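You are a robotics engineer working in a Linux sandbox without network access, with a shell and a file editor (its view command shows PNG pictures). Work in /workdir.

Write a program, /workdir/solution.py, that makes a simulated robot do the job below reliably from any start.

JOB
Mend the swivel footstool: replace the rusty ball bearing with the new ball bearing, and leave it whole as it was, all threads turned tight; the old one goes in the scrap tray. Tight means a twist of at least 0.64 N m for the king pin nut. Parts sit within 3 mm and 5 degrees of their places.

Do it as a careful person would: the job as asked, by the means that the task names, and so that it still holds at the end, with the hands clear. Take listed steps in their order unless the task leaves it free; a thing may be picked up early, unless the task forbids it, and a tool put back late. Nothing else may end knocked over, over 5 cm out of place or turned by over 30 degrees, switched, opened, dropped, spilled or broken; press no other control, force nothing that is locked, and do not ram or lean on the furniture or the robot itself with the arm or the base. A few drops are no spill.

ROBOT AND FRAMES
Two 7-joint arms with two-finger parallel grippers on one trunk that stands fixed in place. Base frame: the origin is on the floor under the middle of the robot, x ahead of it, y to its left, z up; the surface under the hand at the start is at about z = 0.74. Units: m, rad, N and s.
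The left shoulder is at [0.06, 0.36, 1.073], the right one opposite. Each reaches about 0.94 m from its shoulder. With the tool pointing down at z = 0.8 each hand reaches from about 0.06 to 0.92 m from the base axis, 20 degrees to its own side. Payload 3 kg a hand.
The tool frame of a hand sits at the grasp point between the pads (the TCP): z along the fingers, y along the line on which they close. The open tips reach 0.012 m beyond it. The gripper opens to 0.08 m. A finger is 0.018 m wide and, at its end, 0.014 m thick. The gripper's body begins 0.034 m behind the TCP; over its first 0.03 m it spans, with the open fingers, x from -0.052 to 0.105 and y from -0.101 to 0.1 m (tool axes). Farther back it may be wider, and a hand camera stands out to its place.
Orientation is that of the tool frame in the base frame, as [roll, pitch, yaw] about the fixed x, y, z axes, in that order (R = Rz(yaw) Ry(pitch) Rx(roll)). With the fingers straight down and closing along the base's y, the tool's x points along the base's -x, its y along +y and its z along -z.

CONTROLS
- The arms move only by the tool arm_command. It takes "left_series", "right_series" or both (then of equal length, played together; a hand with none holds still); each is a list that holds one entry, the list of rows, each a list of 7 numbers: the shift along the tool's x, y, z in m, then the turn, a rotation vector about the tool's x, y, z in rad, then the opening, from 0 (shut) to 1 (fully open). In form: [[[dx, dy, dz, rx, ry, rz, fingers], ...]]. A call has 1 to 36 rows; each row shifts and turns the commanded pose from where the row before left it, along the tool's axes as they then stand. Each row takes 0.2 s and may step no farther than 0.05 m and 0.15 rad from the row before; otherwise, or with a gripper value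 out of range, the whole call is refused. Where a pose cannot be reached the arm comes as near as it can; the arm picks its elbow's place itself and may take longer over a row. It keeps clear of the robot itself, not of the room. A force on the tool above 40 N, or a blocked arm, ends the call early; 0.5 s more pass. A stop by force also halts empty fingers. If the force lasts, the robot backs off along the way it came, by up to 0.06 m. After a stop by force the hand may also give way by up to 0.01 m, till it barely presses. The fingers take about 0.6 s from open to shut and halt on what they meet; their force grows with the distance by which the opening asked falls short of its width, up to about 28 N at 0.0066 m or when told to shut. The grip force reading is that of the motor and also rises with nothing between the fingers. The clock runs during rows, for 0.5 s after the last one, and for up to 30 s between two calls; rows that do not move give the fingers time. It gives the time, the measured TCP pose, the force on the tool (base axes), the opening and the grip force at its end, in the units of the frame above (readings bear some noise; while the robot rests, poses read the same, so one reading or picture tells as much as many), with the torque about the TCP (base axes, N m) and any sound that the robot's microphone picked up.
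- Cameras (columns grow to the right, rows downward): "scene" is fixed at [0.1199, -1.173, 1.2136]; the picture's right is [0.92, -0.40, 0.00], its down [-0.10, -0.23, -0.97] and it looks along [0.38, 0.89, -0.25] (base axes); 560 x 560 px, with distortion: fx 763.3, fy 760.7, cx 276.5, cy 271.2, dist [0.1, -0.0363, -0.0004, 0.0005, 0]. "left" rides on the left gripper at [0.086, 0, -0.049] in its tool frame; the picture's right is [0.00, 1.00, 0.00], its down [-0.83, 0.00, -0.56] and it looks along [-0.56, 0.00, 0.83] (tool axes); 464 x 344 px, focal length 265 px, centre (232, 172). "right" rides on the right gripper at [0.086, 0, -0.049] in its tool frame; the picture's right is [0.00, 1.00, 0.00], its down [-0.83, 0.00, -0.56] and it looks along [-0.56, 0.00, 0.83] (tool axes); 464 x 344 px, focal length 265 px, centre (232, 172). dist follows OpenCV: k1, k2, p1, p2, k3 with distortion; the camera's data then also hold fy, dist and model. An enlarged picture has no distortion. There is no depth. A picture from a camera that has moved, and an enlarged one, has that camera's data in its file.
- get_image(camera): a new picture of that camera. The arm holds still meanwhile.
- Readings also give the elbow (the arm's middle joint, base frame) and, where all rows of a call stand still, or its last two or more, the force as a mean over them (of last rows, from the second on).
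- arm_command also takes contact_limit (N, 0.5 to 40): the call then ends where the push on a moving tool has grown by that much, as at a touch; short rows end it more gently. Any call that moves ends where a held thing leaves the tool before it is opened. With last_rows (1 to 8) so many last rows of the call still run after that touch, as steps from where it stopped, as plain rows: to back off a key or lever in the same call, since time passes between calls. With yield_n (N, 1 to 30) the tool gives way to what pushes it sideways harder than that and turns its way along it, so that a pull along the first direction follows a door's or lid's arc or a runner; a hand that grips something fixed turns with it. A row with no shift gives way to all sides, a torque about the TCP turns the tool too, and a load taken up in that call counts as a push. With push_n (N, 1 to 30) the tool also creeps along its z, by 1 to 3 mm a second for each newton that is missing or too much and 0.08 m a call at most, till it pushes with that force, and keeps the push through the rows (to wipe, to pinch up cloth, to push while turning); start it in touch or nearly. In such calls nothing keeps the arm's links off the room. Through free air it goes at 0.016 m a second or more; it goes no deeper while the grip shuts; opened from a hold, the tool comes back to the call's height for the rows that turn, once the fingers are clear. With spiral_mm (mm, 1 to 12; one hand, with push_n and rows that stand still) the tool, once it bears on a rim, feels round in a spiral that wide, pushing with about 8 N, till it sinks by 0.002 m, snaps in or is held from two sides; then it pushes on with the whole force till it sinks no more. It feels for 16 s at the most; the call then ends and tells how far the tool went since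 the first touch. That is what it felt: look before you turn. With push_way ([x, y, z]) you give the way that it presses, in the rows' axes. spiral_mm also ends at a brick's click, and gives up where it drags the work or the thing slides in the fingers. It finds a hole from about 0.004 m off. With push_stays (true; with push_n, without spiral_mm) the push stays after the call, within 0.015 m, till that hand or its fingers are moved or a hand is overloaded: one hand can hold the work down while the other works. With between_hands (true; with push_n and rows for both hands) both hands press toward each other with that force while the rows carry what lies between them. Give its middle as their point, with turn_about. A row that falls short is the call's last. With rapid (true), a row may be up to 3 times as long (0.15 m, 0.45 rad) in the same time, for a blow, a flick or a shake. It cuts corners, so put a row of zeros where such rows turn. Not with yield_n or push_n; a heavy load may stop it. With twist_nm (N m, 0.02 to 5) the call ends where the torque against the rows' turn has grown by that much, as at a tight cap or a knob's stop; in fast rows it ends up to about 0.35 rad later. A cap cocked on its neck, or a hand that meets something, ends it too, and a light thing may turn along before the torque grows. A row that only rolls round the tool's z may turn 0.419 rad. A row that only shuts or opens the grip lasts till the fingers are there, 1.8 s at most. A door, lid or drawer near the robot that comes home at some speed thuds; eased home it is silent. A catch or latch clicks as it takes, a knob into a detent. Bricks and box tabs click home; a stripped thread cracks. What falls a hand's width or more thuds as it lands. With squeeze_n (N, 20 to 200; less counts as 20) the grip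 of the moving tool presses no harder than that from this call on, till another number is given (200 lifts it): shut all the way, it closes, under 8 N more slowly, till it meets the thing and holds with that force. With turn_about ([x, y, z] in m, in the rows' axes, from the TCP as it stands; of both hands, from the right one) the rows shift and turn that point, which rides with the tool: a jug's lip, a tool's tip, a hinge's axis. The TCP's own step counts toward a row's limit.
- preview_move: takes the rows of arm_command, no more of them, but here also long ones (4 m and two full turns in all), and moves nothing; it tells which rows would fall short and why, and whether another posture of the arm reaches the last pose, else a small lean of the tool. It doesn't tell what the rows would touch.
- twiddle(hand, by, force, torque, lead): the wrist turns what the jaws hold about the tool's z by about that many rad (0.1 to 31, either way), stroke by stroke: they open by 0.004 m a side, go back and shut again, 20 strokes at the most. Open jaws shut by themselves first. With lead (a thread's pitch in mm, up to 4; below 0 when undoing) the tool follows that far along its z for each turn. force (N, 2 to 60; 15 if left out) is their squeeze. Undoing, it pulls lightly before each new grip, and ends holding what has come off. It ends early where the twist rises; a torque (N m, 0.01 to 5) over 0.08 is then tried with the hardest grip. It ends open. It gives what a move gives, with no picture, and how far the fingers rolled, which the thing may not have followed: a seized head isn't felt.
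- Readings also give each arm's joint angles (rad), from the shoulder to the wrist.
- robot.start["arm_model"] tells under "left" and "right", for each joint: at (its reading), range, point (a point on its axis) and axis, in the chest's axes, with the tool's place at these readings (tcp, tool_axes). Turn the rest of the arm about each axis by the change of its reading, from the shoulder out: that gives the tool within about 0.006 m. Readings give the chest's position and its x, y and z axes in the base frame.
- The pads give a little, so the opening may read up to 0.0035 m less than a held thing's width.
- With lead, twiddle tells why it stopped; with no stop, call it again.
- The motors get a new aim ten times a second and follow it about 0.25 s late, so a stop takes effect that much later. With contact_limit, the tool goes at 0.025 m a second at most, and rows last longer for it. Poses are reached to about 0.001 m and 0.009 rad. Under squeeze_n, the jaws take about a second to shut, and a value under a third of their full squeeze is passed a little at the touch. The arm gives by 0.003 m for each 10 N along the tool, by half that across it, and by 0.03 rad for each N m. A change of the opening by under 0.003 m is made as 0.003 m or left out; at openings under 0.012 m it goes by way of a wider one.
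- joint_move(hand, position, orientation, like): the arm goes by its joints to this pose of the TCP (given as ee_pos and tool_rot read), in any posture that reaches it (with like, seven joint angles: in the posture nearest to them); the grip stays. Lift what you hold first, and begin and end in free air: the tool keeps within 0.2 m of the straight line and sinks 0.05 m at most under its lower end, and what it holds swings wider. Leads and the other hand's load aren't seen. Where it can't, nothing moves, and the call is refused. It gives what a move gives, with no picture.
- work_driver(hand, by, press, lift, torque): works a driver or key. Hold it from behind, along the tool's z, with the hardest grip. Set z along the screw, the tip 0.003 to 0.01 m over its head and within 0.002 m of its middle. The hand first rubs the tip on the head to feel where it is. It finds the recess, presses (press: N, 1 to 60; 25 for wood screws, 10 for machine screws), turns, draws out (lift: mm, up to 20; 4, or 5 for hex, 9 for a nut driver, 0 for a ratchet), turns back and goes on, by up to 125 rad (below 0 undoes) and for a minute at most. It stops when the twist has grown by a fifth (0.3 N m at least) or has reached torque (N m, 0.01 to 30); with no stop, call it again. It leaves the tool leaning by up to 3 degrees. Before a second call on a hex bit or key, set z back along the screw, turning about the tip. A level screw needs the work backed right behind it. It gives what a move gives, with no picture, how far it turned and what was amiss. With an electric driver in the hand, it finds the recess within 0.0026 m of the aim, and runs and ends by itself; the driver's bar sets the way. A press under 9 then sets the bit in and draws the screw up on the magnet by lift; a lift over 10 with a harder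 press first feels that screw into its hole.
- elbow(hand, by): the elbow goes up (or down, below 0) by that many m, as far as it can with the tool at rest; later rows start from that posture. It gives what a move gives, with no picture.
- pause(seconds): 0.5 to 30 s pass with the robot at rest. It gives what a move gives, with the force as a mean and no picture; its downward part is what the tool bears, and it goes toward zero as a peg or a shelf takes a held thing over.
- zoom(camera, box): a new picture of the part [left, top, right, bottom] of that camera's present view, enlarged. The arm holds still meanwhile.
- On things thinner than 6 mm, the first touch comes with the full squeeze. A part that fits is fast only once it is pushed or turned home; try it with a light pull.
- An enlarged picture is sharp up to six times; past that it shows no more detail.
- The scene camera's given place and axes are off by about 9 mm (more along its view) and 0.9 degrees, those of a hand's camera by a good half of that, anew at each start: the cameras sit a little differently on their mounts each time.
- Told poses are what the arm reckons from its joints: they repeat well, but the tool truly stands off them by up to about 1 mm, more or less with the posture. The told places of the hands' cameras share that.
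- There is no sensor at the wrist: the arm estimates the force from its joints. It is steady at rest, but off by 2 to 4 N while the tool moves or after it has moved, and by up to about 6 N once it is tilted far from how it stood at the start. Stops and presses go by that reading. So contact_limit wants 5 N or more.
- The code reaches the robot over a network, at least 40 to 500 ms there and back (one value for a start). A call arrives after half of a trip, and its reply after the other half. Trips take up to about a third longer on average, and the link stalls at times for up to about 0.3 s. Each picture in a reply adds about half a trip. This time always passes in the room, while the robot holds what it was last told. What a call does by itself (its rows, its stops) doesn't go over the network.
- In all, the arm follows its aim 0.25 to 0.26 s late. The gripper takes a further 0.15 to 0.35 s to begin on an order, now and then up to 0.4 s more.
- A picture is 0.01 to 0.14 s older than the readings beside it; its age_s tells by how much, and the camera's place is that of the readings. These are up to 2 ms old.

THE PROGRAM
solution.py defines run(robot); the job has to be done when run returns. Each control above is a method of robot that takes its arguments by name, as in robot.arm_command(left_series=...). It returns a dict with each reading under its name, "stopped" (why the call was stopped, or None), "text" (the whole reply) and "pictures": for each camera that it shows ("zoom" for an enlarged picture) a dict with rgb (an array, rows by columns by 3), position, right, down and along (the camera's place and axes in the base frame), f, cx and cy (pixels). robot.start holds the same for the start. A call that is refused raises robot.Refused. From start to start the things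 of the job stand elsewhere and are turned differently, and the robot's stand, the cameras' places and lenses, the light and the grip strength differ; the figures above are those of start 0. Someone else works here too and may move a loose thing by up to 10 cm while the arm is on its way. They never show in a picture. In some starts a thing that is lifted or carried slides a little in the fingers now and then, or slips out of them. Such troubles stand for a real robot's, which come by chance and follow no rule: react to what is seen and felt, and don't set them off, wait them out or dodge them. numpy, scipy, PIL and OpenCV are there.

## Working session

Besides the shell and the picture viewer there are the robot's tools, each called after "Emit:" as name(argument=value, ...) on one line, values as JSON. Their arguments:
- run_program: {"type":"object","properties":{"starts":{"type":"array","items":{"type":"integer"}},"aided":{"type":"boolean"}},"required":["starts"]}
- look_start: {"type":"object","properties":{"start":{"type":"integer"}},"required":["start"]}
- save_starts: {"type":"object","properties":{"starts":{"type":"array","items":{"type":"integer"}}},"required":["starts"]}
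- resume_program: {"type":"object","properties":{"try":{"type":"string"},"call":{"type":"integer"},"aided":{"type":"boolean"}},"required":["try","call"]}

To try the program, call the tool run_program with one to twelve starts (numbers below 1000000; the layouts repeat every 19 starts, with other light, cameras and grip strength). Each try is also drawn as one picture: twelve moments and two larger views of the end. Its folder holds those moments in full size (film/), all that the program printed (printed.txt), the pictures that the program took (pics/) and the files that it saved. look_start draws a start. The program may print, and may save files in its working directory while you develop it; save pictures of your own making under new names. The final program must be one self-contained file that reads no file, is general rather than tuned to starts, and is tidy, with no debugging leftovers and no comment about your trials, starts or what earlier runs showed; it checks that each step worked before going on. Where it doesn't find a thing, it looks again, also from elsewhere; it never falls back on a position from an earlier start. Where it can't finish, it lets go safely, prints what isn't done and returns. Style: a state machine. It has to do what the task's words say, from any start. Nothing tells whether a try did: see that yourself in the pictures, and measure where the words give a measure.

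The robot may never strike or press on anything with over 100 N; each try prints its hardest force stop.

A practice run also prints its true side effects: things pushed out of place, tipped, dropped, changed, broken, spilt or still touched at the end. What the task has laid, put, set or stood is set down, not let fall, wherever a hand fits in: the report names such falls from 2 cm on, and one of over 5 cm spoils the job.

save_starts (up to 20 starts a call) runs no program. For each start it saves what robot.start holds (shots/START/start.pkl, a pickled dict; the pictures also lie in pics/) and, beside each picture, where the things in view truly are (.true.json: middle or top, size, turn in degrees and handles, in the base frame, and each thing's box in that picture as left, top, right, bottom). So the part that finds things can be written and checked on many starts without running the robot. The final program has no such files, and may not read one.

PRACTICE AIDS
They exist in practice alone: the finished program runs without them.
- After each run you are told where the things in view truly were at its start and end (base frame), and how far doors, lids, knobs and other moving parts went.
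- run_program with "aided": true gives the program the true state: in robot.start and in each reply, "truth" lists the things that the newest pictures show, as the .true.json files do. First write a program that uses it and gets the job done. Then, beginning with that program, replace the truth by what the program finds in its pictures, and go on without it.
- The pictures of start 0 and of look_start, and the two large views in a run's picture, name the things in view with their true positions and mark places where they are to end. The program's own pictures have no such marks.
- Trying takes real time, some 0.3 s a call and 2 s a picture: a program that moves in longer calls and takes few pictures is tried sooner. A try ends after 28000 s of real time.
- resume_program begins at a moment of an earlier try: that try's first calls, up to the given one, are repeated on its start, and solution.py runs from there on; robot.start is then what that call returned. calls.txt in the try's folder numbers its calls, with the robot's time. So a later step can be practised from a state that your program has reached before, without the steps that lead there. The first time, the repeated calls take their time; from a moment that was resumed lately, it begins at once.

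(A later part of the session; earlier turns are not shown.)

```bash
cd /workdir && sed -n 1,300p src/p5_bench.py
```

```text
# ---------------------------------------------------------------- finding and handling

PIN_TOP = 0.884
TIPS = 0.012
TIP_GAP = 0.0016
HAND_RADIUS = 0.115
HAND_OUTLINE = [(x, side * y, 0) for side in (-1, 1)
                for x, y in ((0.052, 0.03), (0.032, 0.1), (-0.032, 0.1), (-0.105, 0.03))]
LEDGES = (TABLE, TABLE + 0.035, TABLE + 0.125)
SURE = 0.55

# How far a pose may stray from the expected one: along x, y, z, and about them.
UPRIGHT = [0.01, 0.01, 0.0001, 0.001, 0.001, 0.1]
LYING = [0.01, 0.01, 0.0015, 0.01, 0.01, 0.1]
ROUGHLY = [0.01, 0.01, 0.008, 0.02, 0.02, 0.1]
ASKEW = [0.015, 0.015, 0.015, 0.15, 0.15, 0.15]
IN_HAND = [0.005, 0.001, 0.003, 0.01, 0.1, 0.03]
PIVOTED = [0.005, 0.001, 0.0001, 0.01, 0.1, 0.03]


class Stuck(Exception):
    """The job cannot go on."""


def tip_height(hand, opening):
    """The height of the fingertips' lowest corner."""
    corners = list(product((-0.009, 0.009), (-opening / 2 - 0.014, opening / 2 + 0.014), [-TIPS]))
    return transform(hand, corners)[:, 2].min()


def hand_room(hand, width, opening, points):
    """The least gap to the table or these points, for a hand that comes in along its axis and shuts to this width."""
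    x, y, z = transform(inverse(hand), points).T
    parts = ((-0.01, 0.01, width / 2 or -1, opening / 2 + 0.016, -TIPS),
             (-0.011, 0.011, -1, opening / 2 + 0.035, 0.015),
             (-0.033, 0.033, -1, 0.1, 0.034), (-0.105, 0.052, -1, 0.035, 0.034))
    gaps = [np.max([back - x, x - front, inner - abs(y), abs(y) - outer, bottom - z], axis=0).min()
            for back, front, inner, outer, bottom in parts]
    return min(*gaps, transform(hand @ pose(z=0.034), HAND_OUTLINE)[:, 2].min() - TABLE - 0.004)


class Bench:
    """The two arms, the things on the table, and the ways to find and move them."""

    def __init__(self, robot):
        self.robot = robot
        self.arms = []
        self.left, self.right = Arm(robot, "left", self.arms), Arm(robot, "right", self.arms)
        self.table = TableMap()
        self.stool = None
        self.lookouts = [(arm, pose(x, y, 1.08, 0, radians(pitch))) for arm, x, y, pitch in (
            (self.right, 0.48, -0.16, 34), (self.right, 0.68, -0.14, 26),
            (self.left, 0.48, 0.36, 34), (self.left, 0.68, 0.28, 26))]

        leaning = [(tilt, 0) for tilt in (15, 30, 45, 60, 80)]
        self.seat = Thing("seat", SEAT, 0.046, 0.002, 2 * pi, [(0, 0.12)], seated=0.025, detail=SLOTS,
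                          grips=[pose(z=-0.008, yaw=yaw) for yaw in (0, pi)], width=0.030, standoff=0.11,
                          tumbles=product((12, 25, 38, 52), range(0, 180, 20)))
        self.nut = Thing("nut", NUT, 0.0082, 0.0004, pi / 3, [(0, 0.04)], seated=0.0,
                         grips=[pose(z=0.005, yaw=pi / 6)], width=0.017, standoff=0.045, tumbles=[(30, 0), (90, 0)])
        self.cross = Thing("cross", CROSS, 0.008, 0.0012, pi / 2, [(0, 0.095)], seated=-0.009, standoff=0.1,
                           grips=[pose(z=0.005, yaw=(k + 0.5) * pi / 2) for k in range(4)], width=0.052,
                           tumbles=product((12, 25, 40, 55), (0, 30, 60)))
        self.ring = Thing("ring", RING, 0.009, 0.0007, 0, [(0, 0.057)], seated=-0.017,
                          grips=[pose(z=0.0042)], width=0.056, tumbles=leaning)
        self.rusty, self.new = (Thing(name, BEARING, 0.009, 0.0007, 0, [(0, 0.054)], seated=-0.027,
                                      grips=[pose(z=0.0042)], width=0.050, tumbles=leaning)
                                for name in ("rusty bearing", "new bearing"))
        self.spanner = Spanner()
        self.tray = Thing("tray", TRAY, 0.025, 0.0015, pi, [(0, 0.085)])
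        self.pin = Thing("king pin", PIN, 0.0, 0.0003, 0, [(0, 0.12)], seated=0.0)
        self.base = Thing("base", FEET, 0.03, 0.002, pi / 2, [(0, 0.14)])
        self.things = [self.seat, self.nut, self.cross, self.ring, self.rusty, self.new, self.spanner, self.tray,
                       self.pin]

    # ---- getting about

    def other(self, arm):
        return self.right if arm is self.left else self.left

    def safe_height(self, arm):
        """The height at which the hand and its load pass over everything on the table."""
        tops = [thing.points()[:, 2].max() for thing in self.things if thing.place is not None]
        return max([PIN_TOP, *tops]) + (0.08 if arm.load is self.seat else 0.051)

    def travel(self, arm, goal):
        """Goes up, across above everything on the table, and down to the goal."""
        height = self.safe_height(arm)
        if distance(arm.aim, goal) > 0.03 or angle_between(arm.aim, goal) > 0.3:
            if arm.aim[2, 3] < height - 0.005:
                arm.go(raised(arm.aim, height - arm.aim[2, 3]))
            arm.raise_elbow()
            arm.go(raised(goal, max(0.0, height - goal[2, 3])))
            arm.aim = arm.pose
        if np.linalg.norm(to_twist(inverse(arm.aim) @ goal)) > 0.005 or (not arm.load and
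                                                                         abs(arm.width - arm.opening) > 0.004):
            arm.go(goal)
            arm.aim = arm.pose

    def park(self, arm):
        rest = pose(0.36, math.copysign(0.45, arm.shoulder[1]), 1.06)
        if distance(arm.aim, rest) > 0.02:
            self.travel(arm, rest)

    def use(self, arm, goal):
        """Brings an arm to the goal, with the other one out of its way."""
        self.park(self.other(arm))
        self.travel(arm, goal)

    def over(self, arm, point, height, roll=0.0):
        """The hand's pose straight over a point, with its wrist rolled this far from the middle."""
        return pose(*point[:2], point[2] + height, bearing_to(arm.shoulder, point) + roll)

    # ---- room on the table

    def lying(self, but=None):
        return [thing for thing in self.things if thing.place is not None and not thing.on_stool and thing is not but]

    def is_askew(self, thing):
        """Tells whether a loose thing leans, or lies on top of another."""
        return not thing.on_stool and (tilt_of(thing.place) > 0.01
                                       or thing.place[2, 3] > TABLE + thing.height + 0.001)

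    def obstacles(self, but):
        """Points on the stool's base and on all the other things whose places are known."""
        base = pose(*self.stool[:3, 3], yaw_of(self.base.place))
        return np.vstack([transform(base, BASE_BODY)]
                         + [thing.points() for thing in self.things if thing.place is not None and thing is not but])

    def headroom(self, but=None):
        """The distance from points to whatever may stand tall enough to meet a lowered hand."""
        low = self.table.bare | self.table.low
        low &= ~self.table.within(self.stool[:3, 3], 0.115 if self.seat.on_stool else 0.09)
        if self.seat in self.lying(but):
            low &= ~self.table.under(self.seat)
        return self.table.clearance(low)

    def rate_hands(self, arm, hands, thing, width, opening):
        """A cost for each pose of the hand at the thing: low where it has room, endless where it cannot go."""
        headroom, obstacles = self.headroom(thing), self.obstacles(thing)
        costs = np.full(len(hands), np.inf)
        for index, hand in enumerate(hands):
            above = hand @ pose(z=thing.standoff)
            way_in = [hand] + [raised(above, rise) for rise in np.arange(0.0, max(0.01, 0.99 - above[2, 3]), 0.03)]
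            if tilt_of(hand) > radians(56) or not arm.reaches(hand) or not arm.reaches(way_in[-1], 0.712):
                continue
            cost = 0.1 * abs(arm.roll(hand)) + 3 * tilt_of(hand)
            cost += sum(angle_between(hand, failed) < radians(25) for failed in thing.failed_grips)
            if not thing.on_stool:
                room = min(hand_room(stop, width, opening, obstacles) for stop in [raised(hand, 0.03), *way_in])
                if room < -0.001 or tip_height(hand, opening) < TABLE - 0.003:
                    continue
                cost += 150 * max(0.0, 0.008 - room)
            if hand[2, 3] < TABLE + 0.08:
                cost += 40 * max(0.0, 0.04 - headroom(transform(hand, HAND_OUTLINE)).min())
            costs[index] = cost
        return costs

    def free_spot(self, thing, holder, taker):
        """A bare place on the table where one arm can lay the thing and another, or it, can take it up."""
        free = self.table.bare & ~self.table.within(self.stool[:3, 3], 0.15)
        for other in self.lying(thing):
            free &= ~self.table.under(other)
        space, headroom = self.table.clearance(free), self.headroom(thing)
        wish = self.stool[:2, 3] + [-0.05, 0.3] if holder is taker is self.left else np.array([0.46, 0.0])
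        points = self.table.points[::3, ::3].reshape(-1, 3)
        points = points[(headroom(points) > HAND_RADIUS + 0.015) & (space(points) > 0.04)]
        for point in points[np.argsort(np.linalg.norm(points[:, :2] - wish, axis=1))]:
            for roll in sorted(np.arange(-pi, pi, pi / 6), key=abs):
                laid = self.over(holder, point, 0.0, roll) @ holder.held
                place = pose(*laid[:2, 3], TABLE + thing.height, yaw_of(laid))
                if (all(space(transform(place, (x, 0, 0))) > radius + 0.01 for x, radius in thing.footprint)
                        and holder.reaches(place @ inverse(holder.held), 0.68, 0.3)
                        and any(taker.reaches(turned @ grip, 0.68, 0.5)
                                for turned in thing.alike(place) for grip in thing.grips)):
                    return place
        raise Stuck(f"there is no free place for the {thing.name}")

    # ---- looking

    def sight(self, arm, thing, guess, reach=0.01, span=0.08, spread=LYING, shape=None, heights=(0.0,), least=SURE):
        """Looks for the thing close to a guess, from where the hand is now."""
        view = arm.look(surroundings(shape or thing.shape, guess, reach))
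        cell = max(thing.cell, view.pixel_size(guess[:3, 3]))
        guesses = [guess @ pose(z=height, yaw=turn) for turn in thing.turns(cell, span) for height in heights]
        found = locate(view, shape or thing.shape, guesses, reach, cell, spread)
        if shape is None and found.quality > 0.4:
            found = self.right_way_round(thing, found, cell, spread)
        log("sight", arm.side, thing.name, fmt(found.place), "q%.2f" % found.quality, "off", np.round(1000 * (found.place - guess)[:3, 3], 1), DBG.true(thing.name))  #dbg
        return found if found.quality >= least and self.has_its_colour(thing, found) else None

    def right_way_round(self, thing, found, cell, spread):
        """The seat's two ends look nearly alike, and so do the spanner's two faces: takes the better fit."""
        if thing is self.seat:
            shape, guess = thing.shape, found.place @ pose(yaw=pi)
        elif thing is self.spanner:
            shape, guess = carried(thing.shape, MIRROR), found.place
        else:
            return found
        other = locate(found.edges.view, shape, [guess @ pose(yaw=turn) for turn in (-0.02, 0, 0.02)],
                       0.008, cell, spread)
        log("other way", thing.name, "%.2f against %.2f" % (other.quality, found.quality))  #dbg
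        if other.quality < found.quality + 0.04:
            return found
        if thing is self.spanner:
            thing.turn_over()
        return other

    def has_its_colour(self, thing, found):
        """Tells the round parts apart: the old bearing is brown, the new one golden, the ring grey."""
        if thing not in (self.ring, self.rusty, self.new):
            return True
        view = found.edges.view
        face = tint(view.sample(view.project(transform(found.place, arc(22.5e-3, 24)[0]))))
        red, blue = np.median(face, axis=0) - np.median(view.camera.table_tints, axis=0)
        brown = red > max(0.25, -0.8 * blue)
        log("tint", thing.name, "%.2f %.2f" % (red, blue))  #dbg
        return brown if thing is self.rusty else not brown and (blue < -0.12 if thing is self.new else blue > -0.4)

    def note(self, thing, place):
        """Notes a thing's pose; if it lies flat on the table as far as a camera can tell, it is taken to do so."""
        if thing.on_stool or tilt_of(place) < radians(3):
            place = level(place)
            if abs(place[2, 3] - TABLE - thing.height) < 0.003:
                place[2, 3] = TABLE + thing.height
        thing.place = place

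    def confirm(self, arm, thing):
        """Makes sure that the thing is still where it was, and notes its exact place."""
        found = self.sight(arm, thing, thing.place, 0.015, spread=ASKEW if self.is_askew(thing) else LYING)
        if not found:
            thing.lose(thing.place)
            raise Setback(f"the {thing.name} is not where it was")
        turn = 0.0 if thing.period else yaw_of(inverse(found.place) @ thing.place)
        self.note(thing, found.place @ pose(yaw=turn))

    def tiles(self, arm, thing):
        """Nine overlapping parts of the camera's view, each as a picture and a point in its middle."""
        camera, whole = arm.camera, arm.look() if thing.cell > 0.0005 else None
        for corner in product(range(3), repeat=2):
            corner = np.array(corner) * camera.size // 4
            view = whole or arm.look_into([*corner.tolist(), *(corner + camera.size // 2).tolist()])
            yield view, transform(view.pose(), [*((corner + camera.size / 4 - camera.centre) / camera.focal), 1])

    def candidates(self, tiles, thing, rests, spread):
        """The best fits of the thing in the tiles, in any of these poses, best first and one for each place."""
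        cell, centre = 2.5 * thing.cell, thing.shape.points.mean(0)
        apart = 0.3 * np.ptp(thing.shape.points[:, 0])
        matches = []
        for view, middle in tiles:
            guesses = [pose(*view.at_height(middle, rest[2, 3])[:2]) @ rest @ pose(*-centre[:2]) for rest in rests]
            to_eye = view.pose()[:3, 3] - middle
            guesses = [guess for guess in guesses if guess[:3, 2] @ to_eye > 0.2 * np.linalg.norm(to_eye)]
            if guesses:
                reach = 0.3 * (view.pose()[2, 3] - rests[0][2, 3])
                matches += [(*found, view) for found in match(view, thing.shape, guesses, 0.9 * reach, cell)]
        fits, spots = [], np.zeros((0, 3))
        for score, guess, view in sorted(matches, key=lambda found: -found[0]):
            spot = view.at_height(transform(guess, centre), TABLE)
            if score < 0.3 or len(fits) == 40:
                break
            if (np.linalg.norm(spots - spot, axis=1) < apart).sum() < 5 and not self.is_taken(view, spot, thing):
                fit = refine(view, thing.shape, guess, cell, spread)
                fits.append(refine(view, thing.shape, fit.place, max(thing.cell, view.pixel_size(spot)), spread))
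                spots = np.vstack([spots, spot])
        order = sorted(range(len(fits)), key=lambda index: -fits[index].quality)
        return [fits[index] for rank, index in enumerate(order)
                if not (np.linalg.norm(spots[order[:rank]] - spots[index], axis=1) < apart).any()]

    def is_taken(self, view, spot, thing):
        """Tells whether a round part is looked for where the stool's cup or another round part is seen."""
        if thing.period or thing.on_stool:
            return False
        known = [other.place[:3, 3] for other in (self.ring, self.rusty, self.new) if other.place is not None]
        if self.stool is not None:
            known.append(self.stool[:3, 3] - [0, 0, 0.036])
        return any(np.linalg.norm(view.at_height(point, TABLE) - spot) < 0.01 for point in known)

    def scan(self, arm, thing, fallen=False):
        """Searches the camera's whole view for the thing; after a fall it may lean, or lie on top of another."""
        tiles, cell = list(self.tiles(arm, thing)), 2.5 * thing.cell
        flat = thing.flat_rests(cell)
        ground = PIN_TOP + thing.seated - thing.height if thing.on_stool else TABLE
        rounds = [([raised(rest, ground) for rest in flat], ROUGHLY, 0.75 if fallen else SURE)]
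        if fallen:
            rounds.append(([raised(rest, ledge) for ledge in LEDGES for rest in flat + thing.tipped_rests(cell)
                            if ledge == TABLE or tilt_of(rest) < radians(20)], ASKEW, 0.62))
        for rests, spread, least in rounds:
            for fit in self.candidates(tiles, thing, rests, spread)[:3]:
                log("candidate", thing.name, fmt(fit.place), "q%.2f" % fit.quality)  #dbg
                found = fit.quality > 0.4 and self.sight(arm, thing, fit.place, 0.006, 0.03, spread, least=least)
                if found:
                    self.note(thing, found.place if fallen else pose(*found.place[:2, 3], ground + thing.height,
                                                                     yaw_of(found.place)))
                    self.table.low |= self.table.under(thing, 0.09 if thing.on_stool else 0.01)
                    return True
        return False

    def search_stands(self, thing):
        """Places to search from: first round where the thing was last seen, then all over the table."""
```

```bash
cd /workdir && sed -n 300,575p src/p5_bench.py
```

```text
        """Places to search from: first round where the thing was last seen, then all over the table."""
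        if thing.last_seen is not None:
            room = self.table.clearance(self.table.bare | self.table.low)
            for shift in ((0, 0), (-0.14, 0), (0, 0.2), (0, -0.2), (0.14, 0)):
                target = np.r_[thing.last_seen[:2, 3] + shift, 1.05]
                arm = min(self.arms, key=lambda arm: np.linalg.norm(target - arm.shoulder) + 0.2 * bool(arm.load))
                for point in np.linspace(target, (0.5, 0.1, 1.05), 10):
                    stand = self.over(arm, point, 0.0) @ pose(pitch=radians(24))
                    if room(point) > HAND_RADIUS and arm.reaches(stand):
                        yield arm, stand
                        break
        for shift in ((0, 0), (-0.03, 0.1), (-0.03, -0.1)):
            yield from ((arm, pose(*shift) @ lookout) for arm, lookout in self.lookouts)

    def search(self, thing):
        """Searches for a thing whose place is not known."""
        for arm, stand in self.search_stands(thing):
            if not arm.load:
                arm.opening = arm.FULL_OPENING
            self.use(arm, stand)
            if self.scan(arm, thing, arm.camera.calibrated and bool(thing.tumbles) and not thing.on_stool):
                return
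        raise Stuck(f"the {thing.name} is nowhere to be seen")

    def calibrate(self, arm, thing, shape, stands, height_spread):
        """Finds how the camera sits on the hand, from views of one thing taken from all round it."""
        camera, edge_sets, place = arm.camera, [], thing.place
        spread = [0.05, 0.05, height_spread, 0.003, 0.003, 0.2]
        reach, heights = (0.004, (0.0,)) if camera.calibrated else (0.02, (-0.007, 0.0, 0.007))
        for roll, back, height in stands:
            middle = transform(place, shape.points.mean(0) * [1, 1, 0])
            hand = self.over(arm, middle, height, radians(roll)) @ pose(back)
            if arm.reaches(hand):
                arm.go(hand) if edge_sets else self.use(arm, hand)
                found = self.sight(arm, thing, place, reach, 0.04, ROUGHLY, shape, heights)
                if found:
                    edge_sets.append(found.edges)
                    for softness in (30, 8, 2):
                        place = solve(edge_sets, place, thing.place, spread, softness, camera)
        if len(edge_sets) >= 4:
            edge_sets = [find_edges(edges.view, shape, place, thing.cell) for edges in edge_sets]
            place = solve(edge_sets, place, thing.place, spread, 1.0, camera)
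        log("calibrated", arm.side, camera.mount * 1000, fmt(place), [round(float(e.quality), 2) for e in edge_sets])  #dbg
        if len(edge_sets) < 4 or np.median([edges.quality for edges in edge_sets]) < 0.35:
            camera.mount = camera.expected_mount
            thing.lose(thing.place)
            raise Setback(f"the views of the {thing.name} do not agree")
        camera.calibrated, camera.expected_mount = True, camera.mount
        camera.mount_spread = np.array([0.001] * 3 + [0.004] * 3)
        thing.place = level(place)

    def sight_load(self, arm):
        """The pose of the thing in hand, in the hand's frame, or None if it is not to be seen."""
        thing = arm.load
        shape = carried(thing.detail, arm.held)
        view = arm.look(surroundings(shape, arm.pose, 0.006))
        spread, slides = (PIVOTED, [0.0]) if thing is self.spanner else (IN_HAND, np.arange(-0.006, 0.003, 0.002))
        for drops, pitches in (([0.0], [0]), (slides, range(-24, 25, 3))):
            guesses = [view.hand @ pose(z=drop, pitch=radians(pitch)) for drop in drops for pitch in pitches]
            found = locate(view, shape, guesses, 0.007, min(thing.cell, 0.0007), spread, min(len(guesses), 8))
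            if found.quality > 0.8:
                break
        slide = inverse(view.hand) @ found.place
        log("grip", thing.name, fmt(slide @ arm.held), "q%.2f" % found.quality, "slide", np.round(1000 * slide[:3, 3], 1), "%.1f°" % math.degrees(to_twist(slide)[4]), "w", arm.width, DBG.true(thing.name))  #dbg
        return slide @ arm.held if found.quality >= 0.4 else None

    def check_grip(self, arm):
        """Notes how the thing sits in the fingers, since it may have slid; tells whether it was seen."""
        held = self.sight_load(arm)
        if held is not None:
            arm.held = held
            if arm.load is not self.spanner:
                arm.midline = float(np.clip(held[1, 3], -0.003, 0.003))
        return held is not None

    # ---- taking and laying down

    def plan_grip(self, arm, thing, goals=None, leans=(0,)):
        """The thing's pose and the grip on it with which the arm takes it best, and reaches the goals."""
        grips = [grip @ pose(pitch=radians(lean)) for lean in leans for grip in thing.grips]
        options = [(place, grip) for grip in grips if all(arm.reaches(goal @ grip) for goal in goals or ())
                   for place in thing.alike(thing.place)]
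        costs = self.rate_hands(arm, [place @ grip for place, grip in options], thing, thing.width,
                                min(thing.width + 0.018, arm.FULL_OPENING))
        return options[costs.argmin()] if np.isfinite(costs).any() else None

    def plan_taking(self, arm, thing, goals):
        """Which hand takes the thing up and how: this one if it can, upright rather than leaning."""
        leans, other = (0, -10, -18, 15, 30), self.other(arm)
        for taker, its_goals, its_leans in ((arm, goals, (0,)), (other, None, (0,)),
                                            (arm, None, leans), (other, None, leans)):
            plan = self.plan_grip(taker, thing, its_goals, its_leans)
            if plan:
                return taker, *plan
        return None

    def take(self, arm, thing, place, grip):
        """Looks at the thing once more from close by, and grips it."""
        thing.failed_grips.append(place @ grip)
        arm.opening = min(thing.width + 0.018, arm.FULL_OPENING)
        self.use(arm, place @ grip @ pose(z=thing.standoff))
        thing.place = place
        self.confirm(arm, thing)
        if angle_between(thing.place, place) > radians(10):
            arm.go(raised(arm.aim, 0.02))
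            return
        hand = arm.gripping(thing.place, grip) @ pose(z=-0.002 if self.is_askew(thing) else 0.0)
        hand = raised(hand, max(0.0, TABLE + TIP_GAP - tip_height(hand, arm.opening)))
        self.lower_fingers(arm, thing, hand, 0.025 if thing is self.seat else thing.height + 0.006)
        held = inverse(arm.pose) @ thing.place
        arm.set_fingers(0.0)
        log("closed on", thing.name, arm.width, arm.squeeze, fmt(held), arm.force)  #dbg
        if not -0.004 < arm.width - thing.width < 0.005:
            arm.set_fingers(thing.width + 0.018)
            arm.go(arm.aim @ pose(z=thing.standoff))
            raise Setback(f"the fingers missed the {thing.name}")
        arm.load, arm.held, arm.taken = thing, held, held
        thing.failed_grips = []
        if thing.home is None:
            thing.home = thing.place

    def lower_fingers(self, arm, thing, hand, depth):
        """Lowers the open fingers round the thing by this depth, feeling for anything in their way."""
        arm.settle(hand @ pose(z=depth), 0.0007)
        for _ in range(2):
            touched = arm.feel(-hand[:3, 2] * arm.short_of(hand), 6.0, 0.0012)
            if not touched or arm.short_of(hand) < 0.0035:
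                log("lowered", touched, "%.1f" % (1000 * arm.short_of(hand)), "tips %.1f" % (1000 * (tip_height(arm.pose, arm.opening) - TABLE)))  #dbg
                if touched:
                    arm.go(arm.pose @ pose(z=0.0012))
                return
        arm.go(arm.aim @ pose(z=0.04))
        raise Setback(f"the fingers came down on top of the {thing.name}")

    def lift(self, arm):
        """Draws the thing just gripped straight up, off the table or the king pin."""
        thing = arm.load
        top = arm.pose[2, 3] + (0.025 + max(0.0, thing.height - thing.seated) if thing.on_stool else 0.033)
        for _ in range(4):
            if not arm.feel_to(top, 15.0, 0.004):
                was_loose, thing.place, thing.on_stool = not thing.on_stool, None, False
                if was_loose:
                    self.carry_clear(arm)
                return
        arm.go(raised(thing.place @ inverse(arm.held), 0.001), 0.002)
        self.release(arm)
        raise Setback(f"the {thing.name} does not come away")

    def carry_clear(self, arm):
        """Brings a fallen thing out from under the top of the stool, and level again."""
        load = arm.aim @ arm.held
        points = np.vstack([transform(load, arm.load.shape.points), transform(arm.aim, HAND_OUTLINE)])
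        gap = np.linalg.norm(points[:, :2] - self.stool[:2, 3], axis=1).min()
        if gap < 0.1 and points[:, 2].min() < PIN_TOP - 0.02:
            outward = pose(yaw=bearing_to(self.stool[:3, 3], arm.aim[:3, 3]))[:3, 0]
            arm.feel(outward * (0.1 - gap), 15.0, 0.005)
        if tilt_of(load) > radians(15):
            arm.go(raised(arm.aim, max(0.0, self.safe_height(arm) - arm.aim[2, 3])))
            arm.go(level(arm.aim @ arm.held) @ inverse(arm.held))

    def release(self, arm):
        """Opens the fingers and draws the hand up to where it sees the thing."""
        thing, arm.load = arm.load, None
        thing.place = level(arm.pose @ arm.held)
        arm.set_fingers(thing.width + 0.012)
        arm.go(raised(arm.aim, 0.02), 0.007)
        arm.go(raised(arm.aim, thing.standoff - 0.02))

    def set_down(self, arm, place):
        """Lays the thing in hand at the place, lowering it until it is borne or the fingertips are all but down."""
        thing = arm.load
        self.use(arm, raised(place @ inverse(arm.held), 0.04))
        self.check_grip(arm)
        hand = place @ inverse(arm.held)
        slack = tip_height(hand, thing.width) - (place[2, 3] - thing.height) - TIP_GAP + 0.0005
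        arm.go(raised(hand, 0.012))
        for _ in range(3):
            touched = arm.feel_to(hand[2, 3] - min(slack, 0.012), 6.0, 0.0015)
            if not touched or arm.pose[2, 3] < hand[2, 3] + 0.003:
                break
        log("set down", thing.name, touched, "%.1f" % (1000 * (arm.pose[2, 3] - hand[2, 3])), fmt(place))  #dbg
        if arm.pose[2, 3] > hand[2, 3] + 0.009 if touched else slack > 0.012:
            self.table.bare &= ~self.table.within(place[:3, 3], 0.06)
            arm.go(raised(hand, 0.04))
            raise Setback(f"the {thing.name} finds no rest there")
        self.release(arm)
        thing.place[2, 3] = place[2, 3]
        self.confirm(arm, thing)

    def put_aside(self, arm, taker=None):
        self.set_down(arm, self.free_spot(arm.load, arm, taker or arm))

    def way_out(self, thing):
        """The shift that brings a thing best into the open; one that stands on edge is tipped over."""
        points, others = thing.points()[::2, :2], KDTree(self.obstacles(thing)[:, :2])
        ways, lengths = [pose(yaw=yaw)[:3, 0] for yaw in np.arange(0, 2 * pi, pi / 12)], (0.03, 0.05, 0.08)
        if tilt_of(thing.place) > radians(72):
            ways, lengths = [way for way in ways if abs(way @ thing.place[:3, 2]) > 0.85], (0.03,)

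        def worth(shift):
            gaps = [np.minimum(others.query(points + share * shift[:2])[0], 0.06) for share in (0.3, 0.65, 1.0)]
            remote = np.linalg.norm(points.mean(0) + shift[:2] - (0.5, 0.2))
            return np.mean(gaps) + np.min(gaps, axis=1).mean() - 0.3 * max(0.25, remote)

        return max((way * length for way in ways for length in lengths), key=worth)

    def drag(self, thing):
        """Presses the shut fingertips on a thing that they cannot get round, and draws it into the open."""
        points, shift = thing.points(), self.way_out(thing)
        middle = points.mean(0)
        spots = middle + 0.7 * (points[::len(points) // 14] - middle)
        options = []
        for arm in (arm for arm in self.arms if not arm.load):
            hands = [self.over(arm, spot, TIPS + 0.002, roll) @ pose(pitch=radians(lean))
                     for spot in spots for roll in np.arange(-pi, pi, pi / 6) for lean in (0, -18, 25)]
            hands = [hand for hand in hands if arm.reaches(pose(*shift) @ hand)]
            costs = self.rate_hands(arm, hands, thing, 0.0, 0.0)
            options += [(cost + 30 * np.linalg.norm(np.cross(hand[:3, 3] - middle, shift / np.linalg.norm(shift))[2]),
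                         arm, hand) for cost, hand in zip(costs, hands) if np.isfinite(cost)]
        if not options:
            raise Stuck(f"the {thing.name} is out of reach")
        _, arm, hand = min(options, key=lambda option: option[0])
        log("drag", thing.name, fmt(thing.place), arm.side, fmt(hand), shift * 1000)  #dbg
        near = points[np.linalg.norm(points[:, :2] - hand[:2, 3], axis=1) < 0.035]
        arm.opening = 0.0
        self.use(arm, hand @ pose(z=thing.standoff))
        arm.go(hand @ pose(z=near[:, 2].max(initial=0.0) + TIPS + 0.008 - hand[2, 3]))
        if arm.feel(-hand[:3, 2] * (arm.short_of(hand) + 0.006), 6.0, 0.0015):
            log("pressed", fmt(arm.pose), arm.force)  #dbg
            arm.play(arm.route(pose(*shift) @ arm.aim, 0.003), push_n=8.0)
            log("dragged", fmt(arm.pose), arm.force)  #dbg
        thing.lose(pose(*shift) @ thing.place)
        thing.failed_grips = []
        arm.aim = arm.pose
        arm.go(arm.aim @ pose(z=thing.standoff), 0.01)

    def carrier(self, thing, places):
        """An arm that can lay the thing at one of the places, and the first such place."""
        for arm in sorted(self.arms, key=lambda arm: arm.load is not thing):
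            grips = [inverse(arm.held)] if arm.load is thing else thing.grips
            for place in places:
                if any(arm.reaches(place @ grip) and arm.reaches(raised(place @ grip, 0.2)) for grip in grips):
                    return arm, place
        raise Stuck(f"the place for the {thing.name} is out of reach")

    def fetch(self, arm, thing, goals=None, lift=True):
        """Gets the thing into this hand; from out of its reach it comes by way of a nearer spot."""
        for _ in range(12):
            holder = next((holder for holder in self.arms if holder.load is thing), None)
            if holder is arm and tilt_of(arm.taken) < radians(3) and all(
                    arm.reaches(goal @ inverse(arm.held), 0.71, 0.05) for goal in goals or ()):
                return
            if holder:
                self.put_aside(holder, arm)
            elif arm.load:
                self.put_aside(arm)
            elif thing.place is None:
                self.search(thing)
            else:
                self.pick_up(arm, thing, goals, lift)
        raise Setback(f"the {thing.name} has not come to hand")

    def pick_up(self, arm, thing, goals=None, lift=True):
        """Takes the thing with this hand or else the other; drags it clear if neither gets a grip on it."""
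        plan = self.plan_taking(arm, thing, goals)
        if plan and (thing.on_stool or len(thing.failed_grips) < 3):
            taker, place, grip = plan
            self.take(taker, thing, place, grip)
            if taker.load and (lift or not thing.on_stool):
                self.lift(taker)
        elif thing.on_stool:
            raise Stuck(f"the {thing.name} is out of reach")
        else:
            self.drag(thing)
```

```bash
cd /workdir && sed -n 1,330p src/p6_job.py
```

```text
# ---------------------------------------------------------------- the job

PITCH = 0.0015
PRESS, PRESS_RADIUS = 32.0, 0.08
TRAY_FLOOR = 0.004
TIGHT = 1.1


class Job(Bench):
    """The states of the job. Each does its step, checks it and names the next one."""

    def __init__(self, robot):
        super().__init__(robot)
        self.interrupted = None
        self.setbacks = 0
        self.seat_yaw = self.seat_on_base = None
        self.nut_tight = False

    # ---- the stool

    def over_pin(self, height, roll=0.0):
        return self.over(self.left, self.stool[:3, 3], height, roll)

    def seat_of(self, thing, yaw=0.0):
        """The pose of a part in its place on the stool."""
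        return pose(*self.stool[:2, 3], self.stool[2, 3] + thing.seated, yaw)

    def is_seated(self, thing):
        return thing.on_stool and abs(thing.place[2, 3] - self.seat_of(thing)[2, 3]) < 0.0022

    def follow_stool(self, axis):
        """Notes where the king pin, with all that is on it, now stands."""
        self.stool[:2, 3] = axis[:2, 3]
        for thing in self.things:
            if thing.on_stool and thing.place is not None:
                thing.place[:2, 3] = axis[:2, 3]

    def sight_axis(self, thing, height=0.0, spread=UPRIGHT, heights=(0.0,)):
        """Finds the king pin, or the nut at about this height on it, from where the left hand is."""
        guess = raised(self.seat_of(thing), height)
        for reach in (0.004, 0.02):
            found = self.sight(self.left, thing, guess, reach, None, spread, None, heights)
            if found:
                thing.place = level(found.place)
                self.follow_stool(thing.place)
                return thing.place
        thing.place, thing.last_seen = None, guess
        raise Setback(f"the {thing.name} is not where it was")

    def sight_cross(self):
        arm, cross = self.left, self.cross
        self.use(arm, self.over_pin(0.1))
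        guess = self.seat_of(cross, yaw_of(cross.place))
        found = self.sight(arm, cross, guess, 0.006, 0.1) or self.sight(arm, cross, guess, 0.03, pi / 4)
        if not found:
            cross.place, cross.last_seen = None, guess
            raise Setback("the cross is not where it was")
        cross.place = level(found.place)

    def base_yaw(self):
        """How the base's feet are turned, taken within an eighth of a turn of how the seat stood."""
        arm = self.left
        guess = pose(*self.stool[:2, 3], TABLE + self.base.height, self.seat_yaw)
        for roll in (0.0, -1.0):
            self.use(arm, self.over_pin(0.15, roll) @ pose(-0.04))
            found = self.sight(arm, self.base, guess, 0.004, pi / 4, least=0.3)
            if found:
                return yaw_of(found.place)
        raise Setback("the base's feet are not to be seen")

    def working_yaw(self):
        """The swivel's turn at which an arm of the cross points at the right shoulder."""
        return self.seat_yaw + wrap(bearing_to(self.stool[:3, 3], self.right.shoulder) - self.seat_yaw, pi / 2)

    # ---- states: taking stock

    def survey(self):
        """Maps the table and finds the stool, the spanner, the new bearing and the tray."""
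        self.seat.on_stool = True
        for arm, lookout in self.lookouts:
            self.use(arm, lookout)
            for opening in (0.0, arm.FULL_OPENING):
                arm.set_fingers(opening)
                self.table.add(arm.look())
            if lookout[0, 3] > 0.6:
                for thing in [self.seat] if arm is self.left else [self.spanner, self.new, self.tray]:
                    if thing.place is None:
                        self.scan(arm, thing)
        for thing in (self.seat, self.new, self.spanner, self.tray):
            if thing.place is None:
                self.search(thing)
        return self.study_seat

    def study_seat(self):
        """Tells the seat's two ends apart by the corners of its slots, and calibrates the left camera on them."""
        seat, arm = self.seat, self.left
        self.use(arm, self.over(arm, seat.place[:3, 3], 0.17) @ pose(-0.02))
        view = arm.look(surroundings(SLOTS, seat.place, 0.02))
        fits = [locate(view, SLOTS, [seat.place @ pose(z=height, yaw=way + turn) for turn in (-0.08, 0, 0.08)
                                     for height in (-0.006, 0.006)], 0.02, 0.0012, ROUGHLY) for way in (0, pi)]
        log("seat ways", [(fmt(f.place), round(float(f.quality), 2)) for f in fits])  #dbg
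        best = max(fits, key=lambda fit: fit.quality)
        if best.quality < SURE:
            seat.place, seat.last_seen = None, seat.place
            raise Setback("the seat is not where it was")
        seat.place = pose(*best.place[:2, 3], seat.place[2, 3], yaw_of(best.place))
        self.calibrate(arm, seat, SLOTS, [(0, -0.02, 0.17), (-70, 0.0, 0.08), (-150, 0.0, 0.08),
                                          (-100, -0.02, 0.17), (20, 0.0, 0.08), (95, 0.0, 0.08)], 0.0005)
        self.stool = raised(seat.place, -seat.seated)
        self.seat_yaw = yaw_of(seat.place)
        return self.lift_seat

    # ---- states: taking the stool apart

    def lift_seat(self):
        """Swivels the seat so that the cross will be at hand, lifts it off and lays it aside."""
        seat, arm = self.seat, self.left
        if seat.on_stool and not arm.load:
            swivelled = self.seat_of(seat, self.working_yaw())
            self.fetch(arm, seat, [swivelled], lift=False)
            arm.go(swivelled @ inverse(self.seat_of(seat, yaw_of(seat.place))) @ arm.aim)
            seat.place = level(arm.pose @ arm.held)
        if seat.on_stool:
            self.lift(arm)
        if arm.load:
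            self.put_aside(arm)
        for thing in (self.nut, self.cross, self.ring, self.rusty, self.pin):
            thing.on_stool, thing.place = True, self.seat_of(thing, self.working_yaw())
        return self.study_nut

    def study_nut(self):
        """Feels the height of the nut, and refines the camera's mount on its sharp edges."""
        arm, nut = self.left, self.nut
        self.seat_on_base = self.seat_yaw - self.base_yaw()
        arm.opening = 0.006
        self.use(arm, self.over_pin(0.05))
        self.sight_axis(nut, 0.0, LYING, (-0.002, 0.0, 0.002))
        arm.go(self.over_pin(TIPS + 0.008))
        touched = arm.feel((0, 0, -0.016), 6.0, 0.0015)
        felt = arm.pose[2, 3] - TIPS
        log("nut felt at", felt, "seen at", nut.place[2, 3])  #dbg
        arm.go(self.over_pin(0.05))
        if not touched or abs(felt - nut.place[2, 3]) > 0.004:
            raise Setback("the nut is not felt where it is seen")
        nut.place[2, 3] = felt
        arm.opening = 0.05
        self.calibrate(arm, nut, NUT, [(0, 0.0, 0.03), (-90, 0.0, 0.03), (-180, 0.0, 0.03), (-150, 0.055, 0.03),
                                       (-60, 0.0, 0.13), (30, 0.055, 0.03), (90, 0.0, 0.03)], 0.0001)
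        self.stool[2, 3] = nut.place[2, 3]
        self.follow_stool(nut.place)
        return self.loosen_nut

    def loosen_nut(self):
        """Works the spanner until the nut turns freely."""
        if self.work_spanner(radians(45), 3.0) > 0.4:
            self.count_setback("the nut is still tight", 0.3)
            return self.loosen_nut
        return self.unscrew_nut

    def unscrew_nut(self):
        """Spins the loosened nut off with the fingers and lays it aside."""
        arm, nut = self.left, self.nut
        if arm.load is self.spanner:
            self.put_aside(arm)
        if nut.on_stool and not arm.load:
            before = self.fingers_round_nut(0.003)
            self.twiddle(-8.0 if before < 0.001 else -16.0)
            if arm.squeeze < 5 or abs(arm.width - nut.width) > 0.004:
                arm.go(raised(arm.aim, 0.02), 0.005)
                if self.nut_height(before + 0.002) > before + 0.001:
                    return self.unscrew_nut
                self.count_setback("the nut does not follow the fingers")
                return self.loosen_nut if before < 0.001 else self.unscrew_nut
            arm.load, arm.opening = nut, 0.0
            arm.held = arm.taken = pose(y=arm.midline) @ inverse(nut.grips[0])
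        if nut.on_stool:
            self.lift(arm)
        if arm.load:
            self.put_aside(arm)
        return self.strip_pin

    def strip_pin(self):
        """Takes the cross, the ring and the rusty bearing off the king pin, one at a time."""
        arm = self.left
        if not arm.load:
            thing = next((thing for thing in (self.cross, self.ring, self.rusty) if thing.on_stool), None)
            if thing is None:
                return self.scrap_bearing
            self.fetch(arm, thing)
        if arm.load is self.rusty:
            return self.scrap_bearing
        self.put_aside(arm)
        return self.strip_pin

    def tray_places(self):
        """Places on the tray's floor, turned so that the fingers open along its length."""
        floor = raised(self.tray.place, TRAY_FLOOR + self.rusty.height - self.tray.height)
        return [floor @ pose(yaw=way + turn) for turn in (0, -0.3, 0.3) for way in (-pi / 2, pi / 2)]

    def is_scrapped(self):
        rusty, tray = self.rusty, self.tray
        return (rusty.place is not None and tray.place is not None and not rusty.on_stool
                and (np.abs(inverse(tray.place) @ rusty.place)[:2, 3] < (0.036, 0.026)).all())

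    def scrap_bearing(self):
        """Lays the rusty bearing in the scrap tray."""
        if self.is_scrapped():
            return self.stack_pin
        arm, place = self.carrier(self.rusty, self.tray_places())
        self.fetch(arm, self.rusty)
        self.use(arm, raised(place @ inverse(arm.held), 0.13))
        self.confirm(arm, self.tray)
        self.set_down(*self.carrier(self.rusty, self.tray_places()))
        return self.scrap_bearing

    # ---- states: putting it together

    def stack_pin(self):
        """Puts the new bearing, the ring and the cross on the king pin, one at a time."""
        arm = self.left
        thing = next((thing for thing in (self.new, self.ring, self.cross) if not self.is_seated(thing)), None)
        if thing is None:
            return self.start_nut
        if thing is self.cross:
            yaw = yaw_of(thing.home)
            self.fetch(arm, thing, [self.seat_of(thing, yaw)])
        else:
            self.fetch(arm, thing)
            yaw = yaw_of(self.over_pin(0.0) @ arm.held)
        self.line_up(yaw)
        self.lower_into_place(self.seat_of(thing, yaw), thing.height - thing.seated)
        self.release(arm)
        thing.on_stool = True
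        self.confirm(arm, thing)
        if not self.is_seated(thing):
            raise Setback(f"the {thing.name} does not sit in its place")
        return self.stack_pin

    def line_up(self, yaw):
        """Brings the part in hand over the king pin, and looks at both."""
        arm = self.left
        self.use(arm, pose(*self.stool[:2, 3], self.stool[2, 3] + 0.06, yaw) @ inverse(arm.held))
        if not self.check_grip(arm) or tilt_of(arm.held) > radians(8):
            self.put_aside(arm)
            raise Setback("the part sits badly in the fingers")
        self.sight_axis(self.pin)

    def lower_into_place(self, place, depth):
        """Lowers the part in hand by this depth, over the king pin or into the cross's holes."""
        arm = self.left
        hand = place @ inverse(arm.held)
        arm.go(raised(hand, depth + 0.01))
        arm.settle(raised(hand, depth + 0.003))
        spirals = [3.0, 5.0]
        for _ in range(8):
            before = arm.pose[2, 3]
            touched = arm.feel_to(hand[2, 3] - 0.007, 8.0)
            blocked = before - arm.pose[2, 3] < 0.0006
            log("inserted", touched, np.round(1000 * (arm.pose - hand)[:3, 3], 1), arm.force)  #dbg
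            if touched and arm.pose[2, 3] < hand[2, 3] + (0.003 if blocked else 0.0015):
                return
            if not touched or (blocked and not spirals):
                break
            if blocked:
                arm.play([arm.aim] * 2, push_n=8.0, spiral_mm=spirals.pop(0))
                arm.aim = arm.pose
                log("spiral", fmt(arm.pose), DBG.reply["stopped"])  #dbg
        arm.go(raised(arm.aim, hand[2, 3] + depth + 0.01 - arm.pose[2, 3]), 0.004)
        raise Setback(f"the {arm.load.name} does not go into its place")

    def start_nut(self):
        """Sets the nut on the king pin and turns it until the thread holds it."""
        arm, nut = self.left, self.nut
        if nut.on_stool:
            return self.run_nut_down
        self.fetch(arm, nut)
        yaw = yaw_of(self.over_pin(0.0, radians(105)) @ arm.held)
        self.line_up(yaw)
        hand = raised(self.seat_of(nut, yaw), nut.height) @ inverse(arm.held)
        arm.go(raised(hand, 0.01))
        arm.settle(raised(hand, 0.003))
        touched = arm.feel_to(hand[2, 3] - 0.007)
        log("nut on pin", touched, np.round(1000 * (arm.pose - hand)[:3, 3], 1), arm.force)  #dbg
        if touched:
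            start = arm.aim @ arm.held
            log("turning", fmt(start))  #dbg
            arm.play([raised(start @ pose(yaw=-angle), -0.002 - PITCH * angle / (2 * pi)) @ inverse(arm.held)
                      for angle in np.linspace(0, radians(300), 40)])
            log("turned", fmt(arm.pose @ arm.held), arm.force, arm.torque)  #dbg
            arm.go(arm.pose)
        if not touched or not arm.feel((0, 0, 0.005), 6.0, 0.001):
            arm.go(raised(arm.aim, 0.02))
            raise Setback("the thread has not taken the nut")
        log("pulled", fmt(arm.pose @ arm.held))  #dbg
        self.release(arm)
        nut.on_stool = True
        return self.run_nut_down

    def run_nut_down(self):
        """Spins the nut down with the fingers until it sits."""
        arm, nut = self.left, self.nut
        before = self.fingers_round_nut(0.0)
        stopped = self.twiddle(min(16.0, 2 * pi * max(before, 0.0) / PITCH + 2.0), torque=0.15)
        arm.go(raised(arm.aim, 0.02), 0.005)
        after = self.nut_height(max(0.0, before - 0.003))
        if stopped and after < 0.001:
            return self.tighten_nut
        if after > before - 0.0005:
            self.count_setback("the nut does not go down")
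        return self.run_nut_down

    def tighten_nut(self):
        """Works the spanner until the twist is well over what is asked."""
        if self.work_spanner(radians(-50), TIGHT) < TIGHT:
            self.count_setback("the nut is not yet tight", 0.3)
            return self.tighten_nut
        self.nut_tight = True
        return self.return_spanner

    def return_spanner(self):
        spanner = self.spanner
        if spanner.place is not None and distance(spanner.place, spanner.home) < 0.025 and abs(
                wrap(yaw_of(spanner.place) - yaw_of(spanner.home))) < radians(12):
            return self.fit_seat
        home = pose(*spanner.home[:2, 3], TABLE + spanner.height, yaw_of(spanner.home))
        arm, place = self.carrier(spanner, [home])
        self.fetch(arm, spanner, [place])
        self.set_down(arm, place)
        return self.return_spanner
```

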